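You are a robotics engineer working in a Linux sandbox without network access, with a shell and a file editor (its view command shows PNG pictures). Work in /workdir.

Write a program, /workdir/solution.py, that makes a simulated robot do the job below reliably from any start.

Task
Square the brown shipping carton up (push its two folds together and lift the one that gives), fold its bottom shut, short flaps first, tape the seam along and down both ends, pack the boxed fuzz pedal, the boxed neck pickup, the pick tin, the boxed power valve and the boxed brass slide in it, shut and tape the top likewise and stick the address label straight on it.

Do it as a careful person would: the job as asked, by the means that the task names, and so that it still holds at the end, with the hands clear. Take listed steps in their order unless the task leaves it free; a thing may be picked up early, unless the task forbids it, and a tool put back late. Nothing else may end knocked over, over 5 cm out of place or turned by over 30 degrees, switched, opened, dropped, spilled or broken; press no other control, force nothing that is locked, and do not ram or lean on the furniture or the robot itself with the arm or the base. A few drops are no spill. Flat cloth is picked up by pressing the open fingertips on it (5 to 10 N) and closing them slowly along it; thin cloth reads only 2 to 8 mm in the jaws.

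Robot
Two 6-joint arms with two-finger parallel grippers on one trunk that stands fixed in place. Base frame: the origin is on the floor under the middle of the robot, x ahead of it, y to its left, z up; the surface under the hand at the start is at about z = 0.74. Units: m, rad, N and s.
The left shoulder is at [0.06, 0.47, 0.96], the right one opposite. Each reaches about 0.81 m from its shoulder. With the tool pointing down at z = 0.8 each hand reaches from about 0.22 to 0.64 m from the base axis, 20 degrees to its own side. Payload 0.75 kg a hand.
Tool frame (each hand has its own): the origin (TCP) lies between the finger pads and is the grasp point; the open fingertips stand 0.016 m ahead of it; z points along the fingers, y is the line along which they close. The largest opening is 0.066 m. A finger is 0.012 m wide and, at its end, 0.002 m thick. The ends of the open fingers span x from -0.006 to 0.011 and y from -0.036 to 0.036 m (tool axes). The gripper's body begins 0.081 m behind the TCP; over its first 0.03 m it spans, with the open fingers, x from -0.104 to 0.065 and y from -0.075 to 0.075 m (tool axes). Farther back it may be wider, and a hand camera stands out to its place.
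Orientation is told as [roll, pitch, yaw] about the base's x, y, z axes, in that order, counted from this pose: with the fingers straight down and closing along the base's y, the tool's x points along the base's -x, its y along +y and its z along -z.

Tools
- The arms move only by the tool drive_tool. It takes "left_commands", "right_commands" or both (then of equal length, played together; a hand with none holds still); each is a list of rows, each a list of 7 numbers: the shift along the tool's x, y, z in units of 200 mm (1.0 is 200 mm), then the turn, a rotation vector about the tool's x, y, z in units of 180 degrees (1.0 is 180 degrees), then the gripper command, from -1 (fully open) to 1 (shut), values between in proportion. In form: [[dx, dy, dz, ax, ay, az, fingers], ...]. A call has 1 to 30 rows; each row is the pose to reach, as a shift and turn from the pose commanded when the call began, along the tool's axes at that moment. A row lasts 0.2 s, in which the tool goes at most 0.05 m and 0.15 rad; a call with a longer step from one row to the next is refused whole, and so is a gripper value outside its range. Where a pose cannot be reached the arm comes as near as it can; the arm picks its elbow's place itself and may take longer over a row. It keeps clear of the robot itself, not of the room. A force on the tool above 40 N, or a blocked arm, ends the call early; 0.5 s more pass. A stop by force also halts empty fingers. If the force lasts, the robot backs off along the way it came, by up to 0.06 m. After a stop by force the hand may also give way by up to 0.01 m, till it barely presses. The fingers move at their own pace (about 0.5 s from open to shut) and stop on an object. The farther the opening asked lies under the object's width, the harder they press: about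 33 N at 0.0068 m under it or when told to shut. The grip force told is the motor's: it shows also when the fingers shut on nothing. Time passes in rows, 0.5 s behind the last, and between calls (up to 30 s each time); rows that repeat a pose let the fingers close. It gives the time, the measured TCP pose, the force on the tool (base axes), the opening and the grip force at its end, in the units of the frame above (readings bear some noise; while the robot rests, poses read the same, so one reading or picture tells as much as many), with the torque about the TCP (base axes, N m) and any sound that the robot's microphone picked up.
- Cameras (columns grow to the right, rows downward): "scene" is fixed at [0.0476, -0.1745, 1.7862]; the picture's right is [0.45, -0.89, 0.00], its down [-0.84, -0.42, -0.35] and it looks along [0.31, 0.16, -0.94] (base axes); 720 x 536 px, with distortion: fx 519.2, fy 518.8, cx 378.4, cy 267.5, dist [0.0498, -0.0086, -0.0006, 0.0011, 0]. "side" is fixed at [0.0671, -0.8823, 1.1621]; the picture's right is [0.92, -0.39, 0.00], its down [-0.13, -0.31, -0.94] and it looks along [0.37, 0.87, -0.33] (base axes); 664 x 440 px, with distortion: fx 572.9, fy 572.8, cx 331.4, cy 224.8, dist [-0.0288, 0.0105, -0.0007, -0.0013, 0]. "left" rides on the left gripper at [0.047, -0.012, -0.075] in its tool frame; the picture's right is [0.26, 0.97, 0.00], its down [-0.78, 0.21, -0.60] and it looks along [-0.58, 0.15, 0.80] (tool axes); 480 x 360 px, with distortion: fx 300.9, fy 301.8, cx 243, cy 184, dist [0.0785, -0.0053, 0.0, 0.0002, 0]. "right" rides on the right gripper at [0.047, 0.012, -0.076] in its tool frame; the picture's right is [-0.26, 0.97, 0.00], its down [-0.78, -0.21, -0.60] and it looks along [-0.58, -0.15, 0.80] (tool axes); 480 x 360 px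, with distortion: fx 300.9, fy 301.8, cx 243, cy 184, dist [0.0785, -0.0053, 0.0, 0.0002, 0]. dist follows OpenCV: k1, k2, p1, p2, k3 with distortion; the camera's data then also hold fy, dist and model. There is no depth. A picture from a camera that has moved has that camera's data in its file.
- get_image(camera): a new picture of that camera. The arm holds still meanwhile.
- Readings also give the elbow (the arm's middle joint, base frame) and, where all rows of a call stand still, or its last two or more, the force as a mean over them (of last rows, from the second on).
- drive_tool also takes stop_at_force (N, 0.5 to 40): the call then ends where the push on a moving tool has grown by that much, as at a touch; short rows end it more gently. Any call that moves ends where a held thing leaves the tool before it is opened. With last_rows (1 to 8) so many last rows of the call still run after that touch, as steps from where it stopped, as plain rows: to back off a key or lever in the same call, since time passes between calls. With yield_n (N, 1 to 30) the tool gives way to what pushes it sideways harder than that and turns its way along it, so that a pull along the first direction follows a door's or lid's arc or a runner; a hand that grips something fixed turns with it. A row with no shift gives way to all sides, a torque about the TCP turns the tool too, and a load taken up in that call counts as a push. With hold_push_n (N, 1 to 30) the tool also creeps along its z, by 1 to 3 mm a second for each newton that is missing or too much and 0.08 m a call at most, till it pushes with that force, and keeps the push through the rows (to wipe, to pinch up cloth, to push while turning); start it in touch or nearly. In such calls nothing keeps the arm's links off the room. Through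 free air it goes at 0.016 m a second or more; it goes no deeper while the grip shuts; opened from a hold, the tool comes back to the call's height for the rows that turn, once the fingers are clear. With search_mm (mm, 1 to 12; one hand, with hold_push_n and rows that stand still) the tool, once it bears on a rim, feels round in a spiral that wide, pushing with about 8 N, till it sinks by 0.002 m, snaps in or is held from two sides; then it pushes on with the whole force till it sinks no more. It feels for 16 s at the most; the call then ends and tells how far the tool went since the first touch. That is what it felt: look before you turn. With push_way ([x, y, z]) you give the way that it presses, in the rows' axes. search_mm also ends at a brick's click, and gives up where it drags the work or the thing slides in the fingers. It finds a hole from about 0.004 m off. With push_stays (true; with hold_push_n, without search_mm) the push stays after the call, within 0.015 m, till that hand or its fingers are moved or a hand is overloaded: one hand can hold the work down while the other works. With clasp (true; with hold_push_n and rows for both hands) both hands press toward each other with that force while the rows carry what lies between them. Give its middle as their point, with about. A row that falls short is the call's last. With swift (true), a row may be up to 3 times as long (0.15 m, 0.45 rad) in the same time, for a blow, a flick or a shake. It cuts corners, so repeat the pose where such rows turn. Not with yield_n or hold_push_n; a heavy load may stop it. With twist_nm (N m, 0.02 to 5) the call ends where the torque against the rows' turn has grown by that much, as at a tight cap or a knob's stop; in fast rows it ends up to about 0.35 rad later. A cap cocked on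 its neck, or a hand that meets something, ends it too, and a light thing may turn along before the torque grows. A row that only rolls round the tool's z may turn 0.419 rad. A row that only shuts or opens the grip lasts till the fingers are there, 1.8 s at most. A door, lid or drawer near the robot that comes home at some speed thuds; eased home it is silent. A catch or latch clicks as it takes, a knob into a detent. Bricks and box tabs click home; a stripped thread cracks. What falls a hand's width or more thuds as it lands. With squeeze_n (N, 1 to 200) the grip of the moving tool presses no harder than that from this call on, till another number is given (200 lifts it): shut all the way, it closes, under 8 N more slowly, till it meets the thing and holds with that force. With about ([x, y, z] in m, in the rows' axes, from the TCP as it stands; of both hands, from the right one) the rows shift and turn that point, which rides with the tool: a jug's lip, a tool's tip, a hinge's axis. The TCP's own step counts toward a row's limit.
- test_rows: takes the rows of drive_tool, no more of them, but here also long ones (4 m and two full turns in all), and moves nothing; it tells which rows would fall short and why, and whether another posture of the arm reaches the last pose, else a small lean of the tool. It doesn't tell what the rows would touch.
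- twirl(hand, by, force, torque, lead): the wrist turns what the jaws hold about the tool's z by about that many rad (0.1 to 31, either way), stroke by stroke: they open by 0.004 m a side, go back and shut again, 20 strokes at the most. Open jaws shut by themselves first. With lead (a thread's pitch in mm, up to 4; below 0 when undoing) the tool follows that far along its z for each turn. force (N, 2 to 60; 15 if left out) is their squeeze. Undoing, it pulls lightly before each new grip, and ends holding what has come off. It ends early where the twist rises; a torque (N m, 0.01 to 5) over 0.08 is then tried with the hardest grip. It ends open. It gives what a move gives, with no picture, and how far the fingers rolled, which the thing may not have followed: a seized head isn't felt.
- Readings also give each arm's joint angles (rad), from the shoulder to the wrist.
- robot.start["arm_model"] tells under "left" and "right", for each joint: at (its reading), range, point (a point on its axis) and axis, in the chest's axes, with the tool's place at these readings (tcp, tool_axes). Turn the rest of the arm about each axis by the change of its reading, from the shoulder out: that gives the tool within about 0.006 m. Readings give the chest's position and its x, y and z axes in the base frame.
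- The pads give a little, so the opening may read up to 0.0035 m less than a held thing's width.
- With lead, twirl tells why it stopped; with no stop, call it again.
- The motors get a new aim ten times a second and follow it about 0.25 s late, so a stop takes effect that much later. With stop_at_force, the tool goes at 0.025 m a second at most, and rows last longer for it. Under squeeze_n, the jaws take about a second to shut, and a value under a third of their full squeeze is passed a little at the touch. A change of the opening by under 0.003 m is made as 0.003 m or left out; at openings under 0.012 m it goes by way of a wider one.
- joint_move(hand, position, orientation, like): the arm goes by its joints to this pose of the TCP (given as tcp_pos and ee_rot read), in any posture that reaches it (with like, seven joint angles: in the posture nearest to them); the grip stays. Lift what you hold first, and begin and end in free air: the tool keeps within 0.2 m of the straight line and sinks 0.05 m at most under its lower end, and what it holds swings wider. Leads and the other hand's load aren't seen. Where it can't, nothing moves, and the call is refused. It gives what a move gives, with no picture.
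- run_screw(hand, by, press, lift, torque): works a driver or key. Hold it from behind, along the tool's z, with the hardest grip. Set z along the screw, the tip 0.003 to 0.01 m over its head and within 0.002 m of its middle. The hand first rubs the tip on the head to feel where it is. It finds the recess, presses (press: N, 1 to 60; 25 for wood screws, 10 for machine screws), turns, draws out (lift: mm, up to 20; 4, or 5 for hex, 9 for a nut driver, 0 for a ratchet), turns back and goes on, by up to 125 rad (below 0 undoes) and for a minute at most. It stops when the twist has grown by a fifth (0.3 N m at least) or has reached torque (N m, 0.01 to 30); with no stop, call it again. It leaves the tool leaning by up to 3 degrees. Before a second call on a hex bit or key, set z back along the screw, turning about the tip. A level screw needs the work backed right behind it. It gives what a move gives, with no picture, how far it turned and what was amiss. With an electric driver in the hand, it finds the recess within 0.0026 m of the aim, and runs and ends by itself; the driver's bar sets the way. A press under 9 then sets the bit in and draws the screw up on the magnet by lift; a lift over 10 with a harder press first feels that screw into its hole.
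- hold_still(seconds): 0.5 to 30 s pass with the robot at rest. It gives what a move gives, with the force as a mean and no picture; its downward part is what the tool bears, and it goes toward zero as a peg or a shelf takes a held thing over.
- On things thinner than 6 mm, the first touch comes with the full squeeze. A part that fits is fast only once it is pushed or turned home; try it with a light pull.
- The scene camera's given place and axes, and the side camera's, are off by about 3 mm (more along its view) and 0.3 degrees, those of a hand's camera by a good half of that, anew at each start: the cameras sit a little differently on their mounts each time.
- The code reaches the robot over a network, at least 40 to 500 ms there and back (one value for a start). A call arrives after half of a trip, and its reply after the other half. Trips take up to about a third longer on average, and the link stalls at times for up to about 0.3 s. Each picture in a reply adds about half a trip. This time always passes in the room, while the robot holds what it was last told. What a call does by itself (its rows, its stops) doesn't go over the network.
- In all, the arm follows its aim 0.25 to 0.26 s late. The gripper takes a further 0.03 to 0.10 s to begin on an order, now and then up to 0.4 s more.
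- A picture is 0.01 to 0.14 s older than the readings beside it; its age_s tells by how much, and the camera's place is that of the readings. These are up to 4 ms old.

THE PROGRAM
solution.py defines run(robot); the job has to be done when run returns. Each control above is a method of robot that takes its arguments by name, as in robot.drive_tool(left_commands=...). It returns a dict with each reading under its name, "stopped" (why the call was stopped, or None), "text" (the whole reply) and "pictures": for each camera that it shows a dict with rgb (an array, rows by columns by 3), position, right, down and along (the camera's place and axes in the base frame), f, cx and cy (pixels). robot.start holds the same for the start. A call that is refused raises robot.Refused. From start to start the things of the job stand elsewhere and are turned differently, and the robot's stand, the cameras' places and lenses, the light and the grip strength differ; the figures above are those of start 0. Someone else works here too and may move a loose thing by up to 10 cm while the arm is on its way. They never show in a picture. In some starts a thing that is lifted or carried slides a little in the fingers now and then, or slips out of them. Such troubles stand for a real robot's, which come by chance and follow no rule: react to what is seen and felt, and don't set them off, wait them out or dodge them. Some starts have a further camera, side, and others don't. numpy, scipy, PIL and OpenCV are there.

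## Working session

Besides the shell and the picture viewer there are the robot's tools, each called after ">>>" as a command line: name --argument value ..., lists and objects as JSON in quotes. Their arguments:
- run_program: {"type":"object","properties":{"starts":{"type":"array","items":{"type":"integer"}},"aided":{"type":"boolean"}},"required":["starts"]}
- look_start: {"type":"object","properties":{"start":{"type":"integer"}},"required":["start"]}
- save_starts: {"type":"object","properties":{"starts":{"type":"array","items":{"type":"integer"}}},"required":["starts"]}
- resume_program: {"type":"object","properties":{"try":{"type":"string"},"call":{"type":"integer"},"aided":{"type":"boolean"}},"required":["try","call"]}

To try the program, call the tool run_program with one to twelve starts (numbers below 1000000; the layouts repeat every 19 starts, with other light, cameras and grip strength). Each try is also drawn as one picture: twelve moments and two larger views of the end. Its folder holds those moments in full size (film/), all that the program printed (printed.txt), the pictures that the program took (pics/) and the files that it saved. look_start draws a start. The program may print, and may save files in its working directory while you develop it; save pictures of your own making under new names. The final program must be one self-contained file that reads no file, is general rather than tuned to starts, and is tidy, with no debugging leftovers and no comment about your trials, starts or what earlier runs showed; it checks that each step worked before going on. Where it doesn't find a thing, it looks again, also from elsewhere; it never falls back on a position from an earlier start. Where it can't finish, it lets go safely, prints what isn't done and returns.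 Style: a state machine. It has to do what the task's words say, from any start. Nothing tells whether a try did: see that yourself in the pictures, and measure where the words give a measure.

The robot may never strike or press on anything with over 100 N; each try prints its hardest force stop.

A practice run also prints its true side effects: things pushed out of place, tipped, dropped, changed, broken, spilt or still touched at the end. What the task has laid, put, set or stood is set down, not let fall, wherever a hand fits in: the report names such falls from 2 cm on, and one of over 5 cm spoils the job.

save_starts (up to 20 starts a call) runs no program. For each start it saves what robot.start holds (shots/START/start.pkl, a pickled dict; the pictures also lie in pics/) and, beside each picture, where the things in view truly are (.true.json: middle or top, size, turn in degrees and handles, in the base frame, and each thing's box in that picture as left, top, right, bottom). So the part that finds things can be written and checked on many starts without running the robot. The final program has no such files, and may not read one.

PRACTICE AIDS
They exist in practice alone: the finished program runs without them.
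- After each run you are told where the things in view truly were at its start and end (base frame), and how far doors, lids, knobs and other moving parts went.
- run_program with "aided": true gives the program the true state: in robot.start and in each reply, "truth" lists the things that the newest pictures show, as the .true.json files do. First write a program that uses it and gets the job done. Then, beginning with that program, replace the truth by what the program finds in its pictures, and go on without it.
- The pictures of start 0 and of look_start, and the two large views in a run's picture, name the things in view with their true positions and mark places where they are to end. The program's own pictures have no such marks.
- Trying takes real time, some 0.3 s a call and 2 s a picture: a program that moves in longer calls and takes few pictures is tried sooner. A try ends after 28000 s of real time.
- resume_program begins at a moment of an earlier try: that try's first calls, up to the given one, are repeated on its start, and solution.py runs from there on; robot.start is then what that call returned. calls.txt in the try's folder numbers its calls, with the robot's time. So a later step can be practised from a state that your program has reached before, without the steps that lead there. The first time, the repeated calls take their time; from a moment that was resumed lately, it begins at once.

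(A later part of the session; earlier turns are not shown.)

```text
truly, at the start (base frame, m): brown shipping carton middle [0.378, 0.071, 0.742], turned -67.0 degrees; boxed fuzz pedal middle [0.515, 0.357, 0.768], turned -88.0 degrees; brown shipping carton inside top [0.337, 0.053, 0.813], turned -67.0 degrees; boxed neck pickup middle [0.432, 0.362, 0.759], turned -93.0 degrees; pick tin middle [0.35, 0.372, 0.754], turned -85.0 degrees; boxed power valve middle [0.495, 0.259, 0.762], turned 1.0 degrees; boxed brass slide middle [0.365, 0.27, 0.759], turned -4.0 degrees; address label middle [0.362, -0.4, 0.815], turned -90.0 degrees; brown shipping carton front bottom flap middle [0.299, 0.037, 0.742], turned to 0.0 degrees (shut 90.0, open 0.0); brown shipping carton back bottom flap middle [0.354, -0.092, 0.751], turned to 0.0 degrees (shut 90.0, open 0.0); brown shipping carton left bottom flap middle [0.29, 0.066, 0.748], turned to 0.0 degrees (shut 90.0, open 0.0); brown shipping carton back wall middle [0.433, -0.058, 0.751], turned to 178.0 degrees (shut 90.0, open 0.0); brown shipping carton left wall middle [0.366, 0.099, 0.748], turned to 2.0 degrees (shut 90.0, open 0.0); order tray middle [0.43, 0.322, 0.746], turned -90.0 degrees; brown shipping carton front top flap middle [0.457, 0.105, 0.742], turned to 0.0 degrees (shut 90.0, open 0.0); brown shipping carton left top flap middle [0.442, 0.131, 0.748], turned to 0.0 degrees (shut 90.0, open 0.0)
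truly, at the end (base frame, m): brown shipping carton middle [0.408, 0.061, 0.792], turned -29.0 degrees; boxed fuzz pedal middle [0.369, 0.032, 0.771], turned -26.0 degrees; brown shipping carton inside top [0.374, -0.002, 0.748], turned -29.0 degrees; boxed neck pickup middle [0.327, -0.011, 0.762], turned -29.0 degrees; pick tin middle [0.367, 0.031, 0.805], turned -30.0 degrees; boxed power valve middle [0.325, -0.009, 0.795], turned -29.0 degrees; boxed brass slide middle [0.407, -0.05, 0.762], turned 152.0 degrees; address label middle [0.364, -0.036, 0.845], turned -119.0 degrees; brown shipping carton front top flap middle [0.391, 0.029, 0.843], turned to 90.2 degrees (shut 90.0, open 0.0); brown shipping carton back top flap middle [0.361, -0.037, 0.843], turned to 90.2 degrees (shut 90.0, open 0.0); brown shipping carton left top flap middle [0.319, 0.03, 0.839], turned to 89.9 degrees (shut 90.0, open 0.0); label feeder middle [0.4, -0.4, 0.777], turned -90.0 degrees; brown shipping carton right top flap middle [0.433, -0.037, 0.839], turned to 89.9 degrees (shut 90.0, open 0.0); order tray middle [0.43, 0.322, 0.746], turned -90.0 degrees; red tape gun middle [0.453, -0.252, 0.769], turned 3.0 degrees; brown shipping carton back wall middle [0.344, -0.068, 0.792], turned to 92.5 degrees (shut 90.0, open 0.0)
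truly, parts that move: brown shipping carton front bottom flap turns from 90 (shut) to 0 (open) degrees: 0 at the start, 0 to 90.3 on the way, 90 at the end; brown shipping carton back bottom flap turns from 90 (shut) to 0 (open) degrees: 0 at the start, 0 to 90.3 on the way, 90 at the end; brown shipping carton left bottom flap turns from 90 (shut) to 0 (open) degrees: 0 at the start, 0 to 100.2 on the way, 89.7 at the end; brown shipping carton back wall turns from 90 (shut) to 0 (open) degrees: 178 at the start, 45 to 178 on the way, 92.5 at the end; brown shipping carton left wall turns from 90 (shut) to 0 (open) degrees: 2 at the start, 2 to 135 on the way, 87.5 at the end; brown shipping carton front top flap turns from 90 (shut) to 0 (open) degrees: 0 at the start, -72 to 90.3 on the way, 90.2 at the end; brown shipping carton left top flap turns from 90 (shut) to 0 (open) degrees: 0 at the start, 0 to 101 on the way, 89.9 at the end; brown shipping carton right bottom flap turns from 90 (shut) to 0 (open) degrees: -0 at the start, -0 to 101.1 on the way, 89.7 at the end
The carton is packed, taped and labelled.

start 110: the program ran to its end; ended at 1024 s after 671 calls; force stops 0; side effects: none; picture: runs/121_start110/film.png
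truly, at the start (base frame, m): brown shipping carton middle [0.269, 0.015, 0.742], turned -62.0 degrees; boxed fuzz pedal middle [0.415, 0.307, 0.768], turned -88.0 degrees; brown shipping carton inside top [0.23, -0.005, 0.813], turned -62.0 degrees; boxed neck pickup middle [0.332, 0.312, 0.759], turned -93.0 degrees; pick tin middle [0.25, 0.322, 0.754], turned -85.0 degrees; boxed power valve middle [0.395, 0.209, 0.762], turned 1.0 degrees; boxed brass slide middle [0.265, 0.22, 0.759], turned -4.0 degrees; address label middle [0.262, -0.45, 0.815], turned -90.0 degrees; brown shipping carton back wall middle [0.335, -0.108, 0.751], turned to 178.0 degrees (shut 90.0, open 0.0); brown shipping carton left wall middle [0.255, 0.042, 0.748], turned to 2.0 degrees (shut 90.0, open 0.0); brown shipping carton left bottom flap middle [0.182, 0.004, 0.748], turned to 0.0 degrees (shut 90.0, open 0.0); brown shipping carton front bottom flap middle [0.193, -0.025, 0.742], turned to 0.0 degrees (shut 90.0, open 0.0); brown shipping carton back bottom flap middle [0.258, -0.149, 0.751], turned to 0.0 degrees (shut 90.0, open 0.0); brown shipping carton left top flap middle [0.328, 0.081, 0.748], turned to 0.0 degrees (shut 90.0, open 0.0); brown shipping carton front top flap middle [0.346, 0.056, 0.742], turned to 0.0 degrees (shut 90.0, open 0.0); brown shipping carton back top flap middle [0.411, -0.068, 0.751], turned to 0.0 degrees (shut 90.0, open 0.0)
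truly, at the end (base frame, m): brown shipping carton middle [0.416, 0.065, 0.792], turned -26.0 degrees; boxed fuzz pedal middle [0.38, 0.035, 0.77], turned -25.0 degrees; brown shipping carton inside top [0.384, 0.0, 0.748], turned -26.0 degrees; boxed neck pickup middle [0.341, -0.009, 0.762], turned -28.0 degrees; pick tin middle [0.376, 0.034, 0.805], turned -26.0 degrees; boxed power valve middle [0.341, -0.01, 0.795], turned -26.0 degrees; boxed brass slide middle [0.416, -0.047, 0.762], turned 154.0 degrees; address label middle [0.375, -0.036, 0.845], turned -115.0 degrees; red tape gun middle [0.359, -0.292, 0.769], turned 1.0 degrees; brown shipping carton back top flap middle [0.374, -0.035, 0.843], turned to 90.3 degrees (shut 90.0, open 0.0); brown shipping carton front top flap middle [0.4, 0.033, 0.843], turned to 90.2 degrees (shut 90.0, open 0.0); brown shipping carton left top flap middle [0.328, 0.03, 0.839], turned to 89.9 degrees (shut 90.0, open 0.0); order tray middle [0.33, 0.272, 0.746], turned -90.0 degrees; brown shipping carton right top flap middle [0.446, -0.032, 0.839], turned to 89.9 degrees (shut 90.0, open 0.0); brown shipping carton back wall middle [0.358, -0.067, 0.792], turned to 92.7 degrees (shut 90.0, open 0.0); label feeder middle [0.3, -0.45, 0.777], turned -90.0 degrees
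truly, parts that move: brown shipping carton back wall turns from 90 (shut) to 0 (open) degrees: 178 at the start, 45 to 178 on the way, 92.7 at the end; brown shipping carton left wall turns from 90 (shut) to 0 (open) degrees: 2 at the start, 2 to 135 on the way, 87.3 at the end; brown shipping carton left bottom flap turns from 90 (shut) to 0 (open) degrees: 0 at the start, 0 to 100.2 on the way, 89.7 at the end; brown shipping carton front bottom flap turns from 90 (shut) to 0 (open) degrees: 0 at the start, 0 to 90.3 on the way, 90 at the end; brown shipping carton back bottom flap turns from 90 (shut) to 0 (open) degrees: 0 at the start, 0 to 90.3 on the way, 90 at the end; brown shipping carton left top flap turns from 90 (shut) to 0 (open) degrees: 0 at the start, 0 to 101 on the way, 89.9 at the end; brown shipping carton front top flap turns from 90 (shut) to 0 (open) degrees: 0 at the start, -70.3 to 90.3 on the way, 90.2 at the end; brown shipping carton back top flap turns from 90 (shut) to 0 (open) degrees: 0 at the start, -67.5 to 90.3 on the way, 90.3 at the end
take_good: the slide is not in the grip
The carton is packed, taped and labelled.
```

```bash
cd /workdir && cmp solution.py old/final_121.py && echo same; mkdir -p v; python3 fin.py 121 v/f1.png 101 102 103 104 105; python3 fin.py 121 v/f2.png 106 107 108 109 110; ls -la v/f1.png v/f2.png; ls runs | tail -15
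```

```text
same
runs/121_start101 [373.2, 886.0]
runs/121_start102 [382.5, 880.4]
runs/121_start103 [397.3, 915.1]
runs/121_start104 [396.9, 938.9]
runs/121_start105 [448.9, 1009.3]
runs/121_start106 [419.2, 1037.1]
runs/121_start107 [390.3, 952.9]
runs/121_start108 [403.4, 915.6]
runs/121_start109 [441.3, 1031.9]
runs/121_start110 [393.7, 924.9]
-rw-r--r-- 1 agent agent 1918726 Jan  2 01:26 v/f1.png
-rw-r--r-- 1 agent agent 2025600 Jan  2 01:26 v/f2.png
119_start98
119_start99
120_start100
120_start98
120_start99
121_start101
121_start102
121_start103
121_start104
121_start105
121_start106
121_start107
121_start108
121_start109
121_start110
```

View /workdir/v/f1.png

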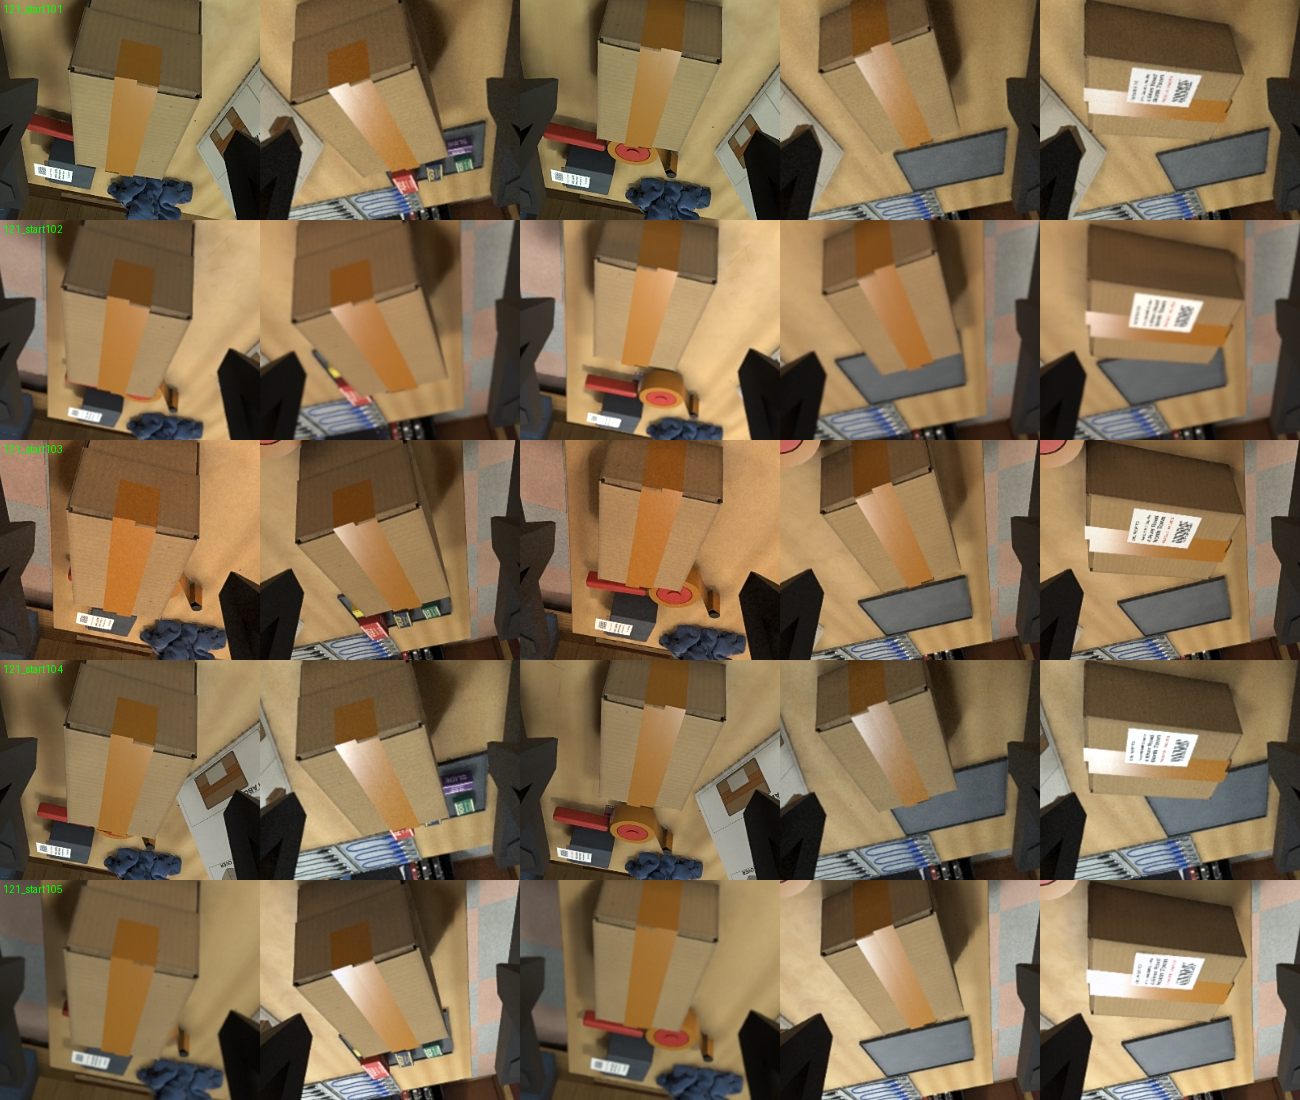

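View /workdir/v/f2.png

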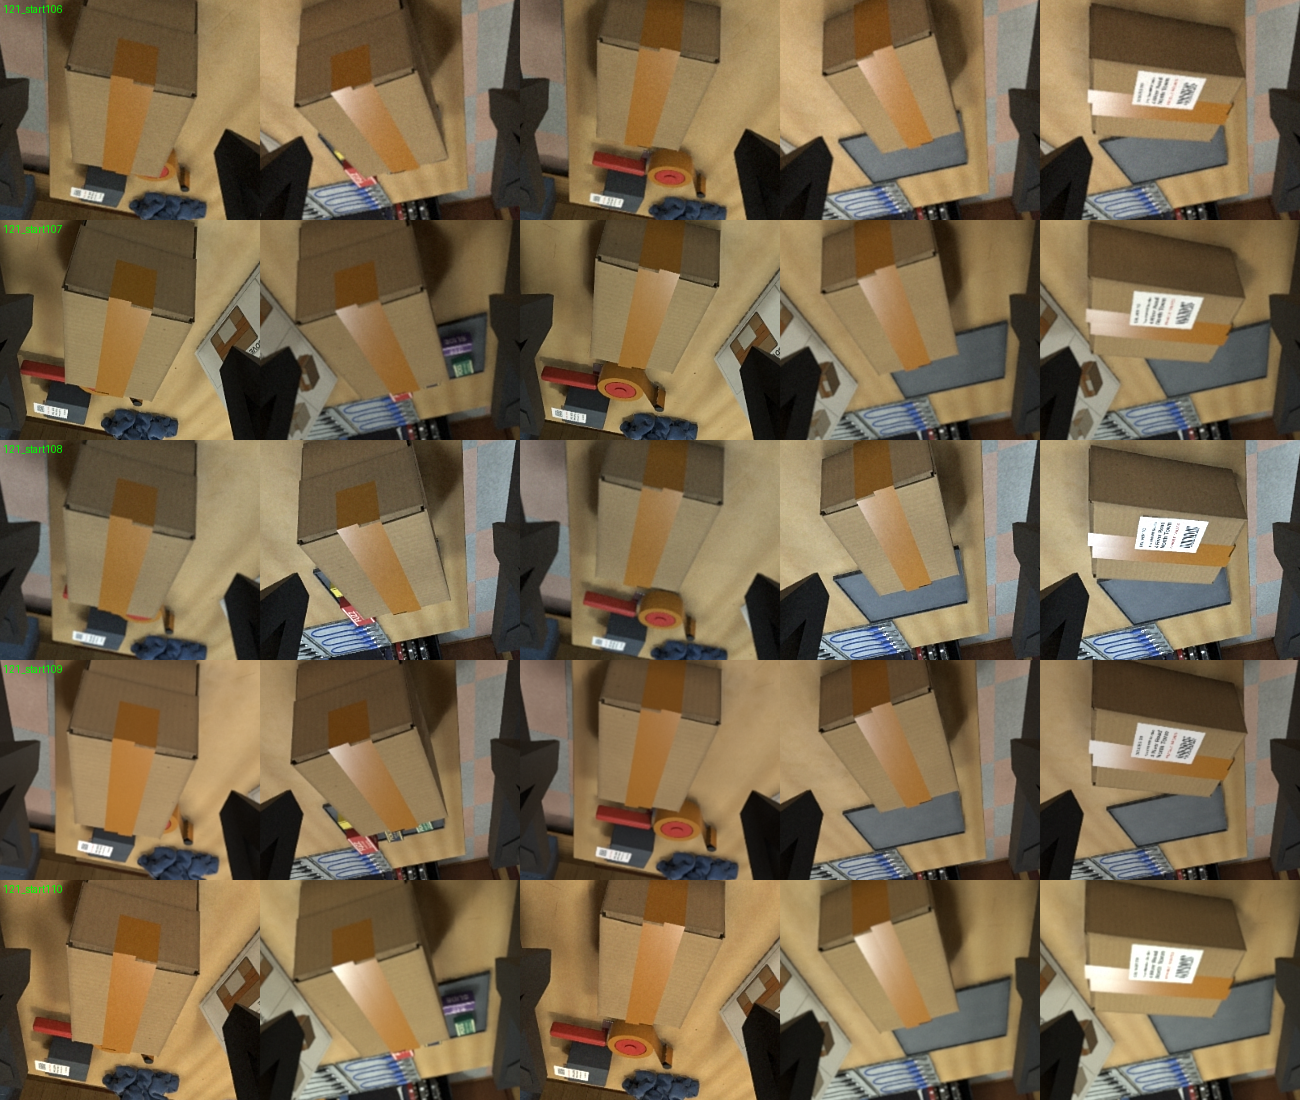

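```bash
cd /workdir && cat fin.py; ls runs/121_start106; cat runs/121_start106/printed.txt; echo ----; cat runs/121_start105/printed.txt; wc solution.py
```

```text
# fin.py RUN [starts] : montage of the tape-check pictures (left, right for bottom; left, right for top; last scene)
import sys,glob,os,json
from PIL import Image,ImageDraw
rows=[]
for d in sorted(glob.glob('runs/%s_start*'%sys.argv[1]),key=lambda d:int(d.split('start')[1])):
    if len(sys.argv)>3 and d.split('start')[1] not in sys.argv[3:]: continue
    fs=sorted(glob.glob(d+'/pics/*.png'));fs=[f for f in fs if not os.path.basename(f).startswith('000')]
    times=[float(l.split()[1]) for l in open(d+'/calls.txt') if 'get_image' in l]
    cams=[os.path.basename(f)[:-4].split('_')[1] for f in fs]
    assert len(times)==len(fs),(len(times),len(fs))
    tr=[k for k in range(len(fs)-2) if cams[k:k+3]==['scene','left','right'] and times[k+2]-times[k]<3 and times[k]>30]
    # tape = a gap between triplets with a scene+right pair (gun) and two single left pictures (roller)
    picks=[tr[i+2] for i in range(len(tr)-2) if cams[tr[i]+3:tr[i+1]][-4:]==['scene','right','left','left']]
    print(d,[times[k] for k in picks])
    ims=[]
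    for k in picks:
        for j in (1,2): ims.append(Image.open(fs[k+j]).convert('RGB').crop((110,10,370,230)))
    ims.append(Image.open(fs[tr[-1]+2]).convert("RGB").crop((110,10,370,230)))
    ImageDraw.Draw(ims[0]).text((3,3),d[5:],fill=(0,255,0));rows.append(ims)
W=Image.new('RGB',(260*max(map(len,rows)),220*len(rows)))
for r,ims in enumerate(rows):
    for c,i in enumerate(ims): W.paste(i,(260*c,220*r))
W.save(sys.argv[2])
calls.txt
film
film.png
pics
printed.txt
solution.py
take_good: the fingers do not get round the slide
stow_good: stopped in row 4 (left hand): the held thing left the tool; the commanded pose is now the measured one
The carton is packed, taped and labelled.
----
square: stopped in row 3 (left hand): the force on the tool passed its limit at 40 N (the readings are from after the stop); the commanded pose is now the measured one
The carton is packed, taped and labelled.
 1938 11819 98232 solution.py
```

View /workdir/runs/121_start105/film.png

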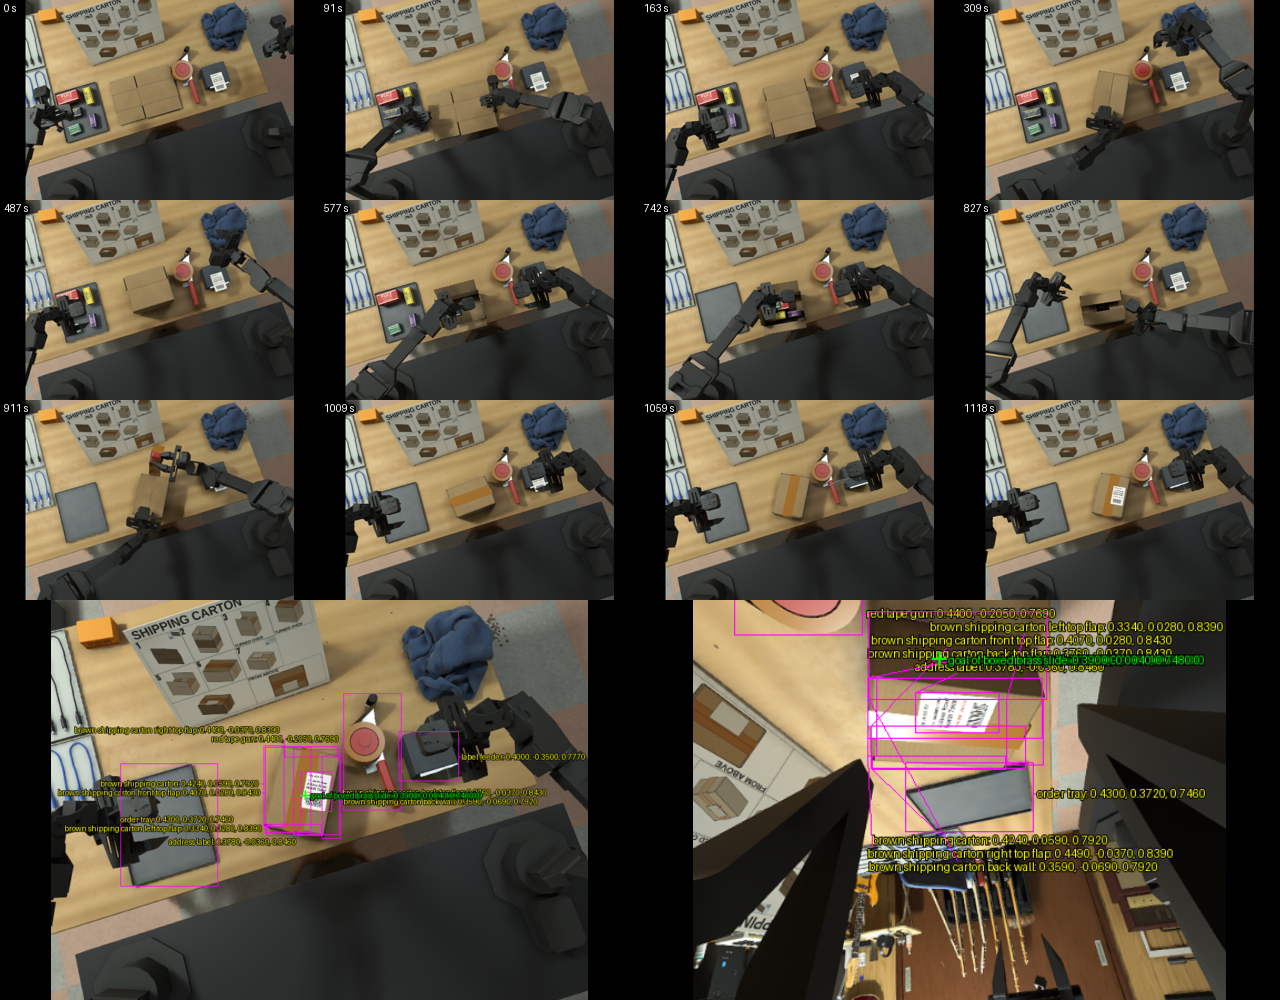

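View /workdir/runs/121_start106/film.png

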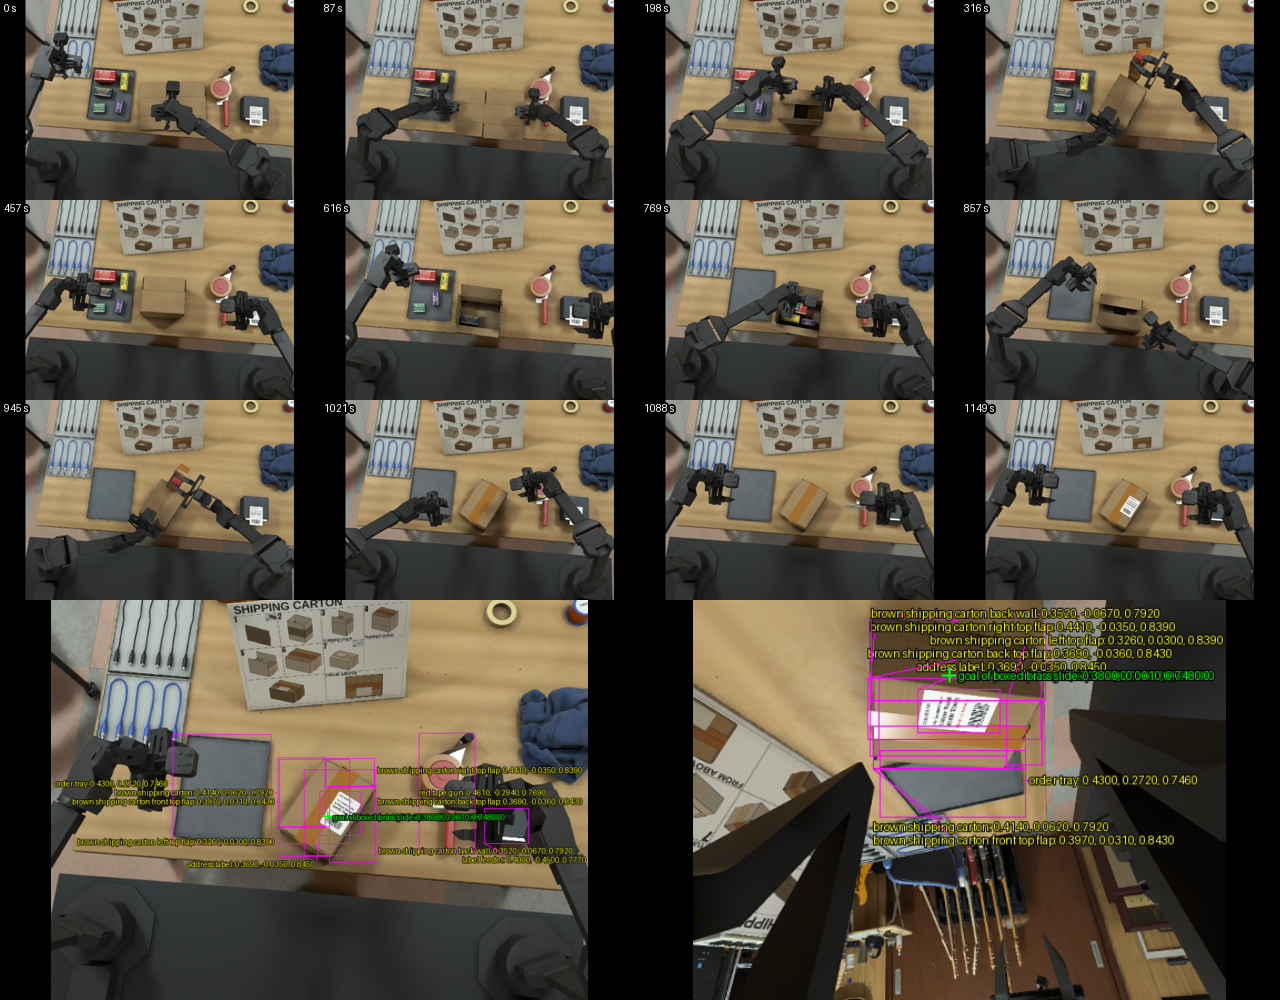

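```bash
cd /workdir && for s in 101 102 103 104 105 106 107 108 109 110; do echo "== $s"; cat runs/121_start$s/printed.txt; cmp runs/121_start$s/solution.py solution.py; done; grep -n -i -E "open\(|truth|pickle|\.save\(|imwrite|start [0-9]|trial" solution.py | head; grep -n -i -E "stopped|left the tool|thud" runs/121_start106/calls.txt | head -20
```

```text
== 101
The carton is packed, taped and labelled.
== 102
The carton is packed, taped and labelled.
== 103
The carton is packed, taped and labelled.
== 104
The carton is packed, taped and labelled.
== 105
square: stopped in row 3 (left hand): the force on the tool passed its limit at 40 N (the readings are from after the stop); the commanded pose is now the measured one
The carton is packed, taped and labelled.
== 106
take_good: the fingers do not get round the slide
stow_good: stopped in row 4 (left hand): the held thing left the tool; the commanded pose is now the measured one
The carton is packed, taped and labelled.
== 107
take_good: the tin is not in the grip
The carton is packed, taped and labelled.
== 108
The carton is packed, taped and labelled.
== 109
The carton is packed, taped and labelled.
== 110
take_good: the slide is not in the grip
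The carton is packed, taped and labelled.
```

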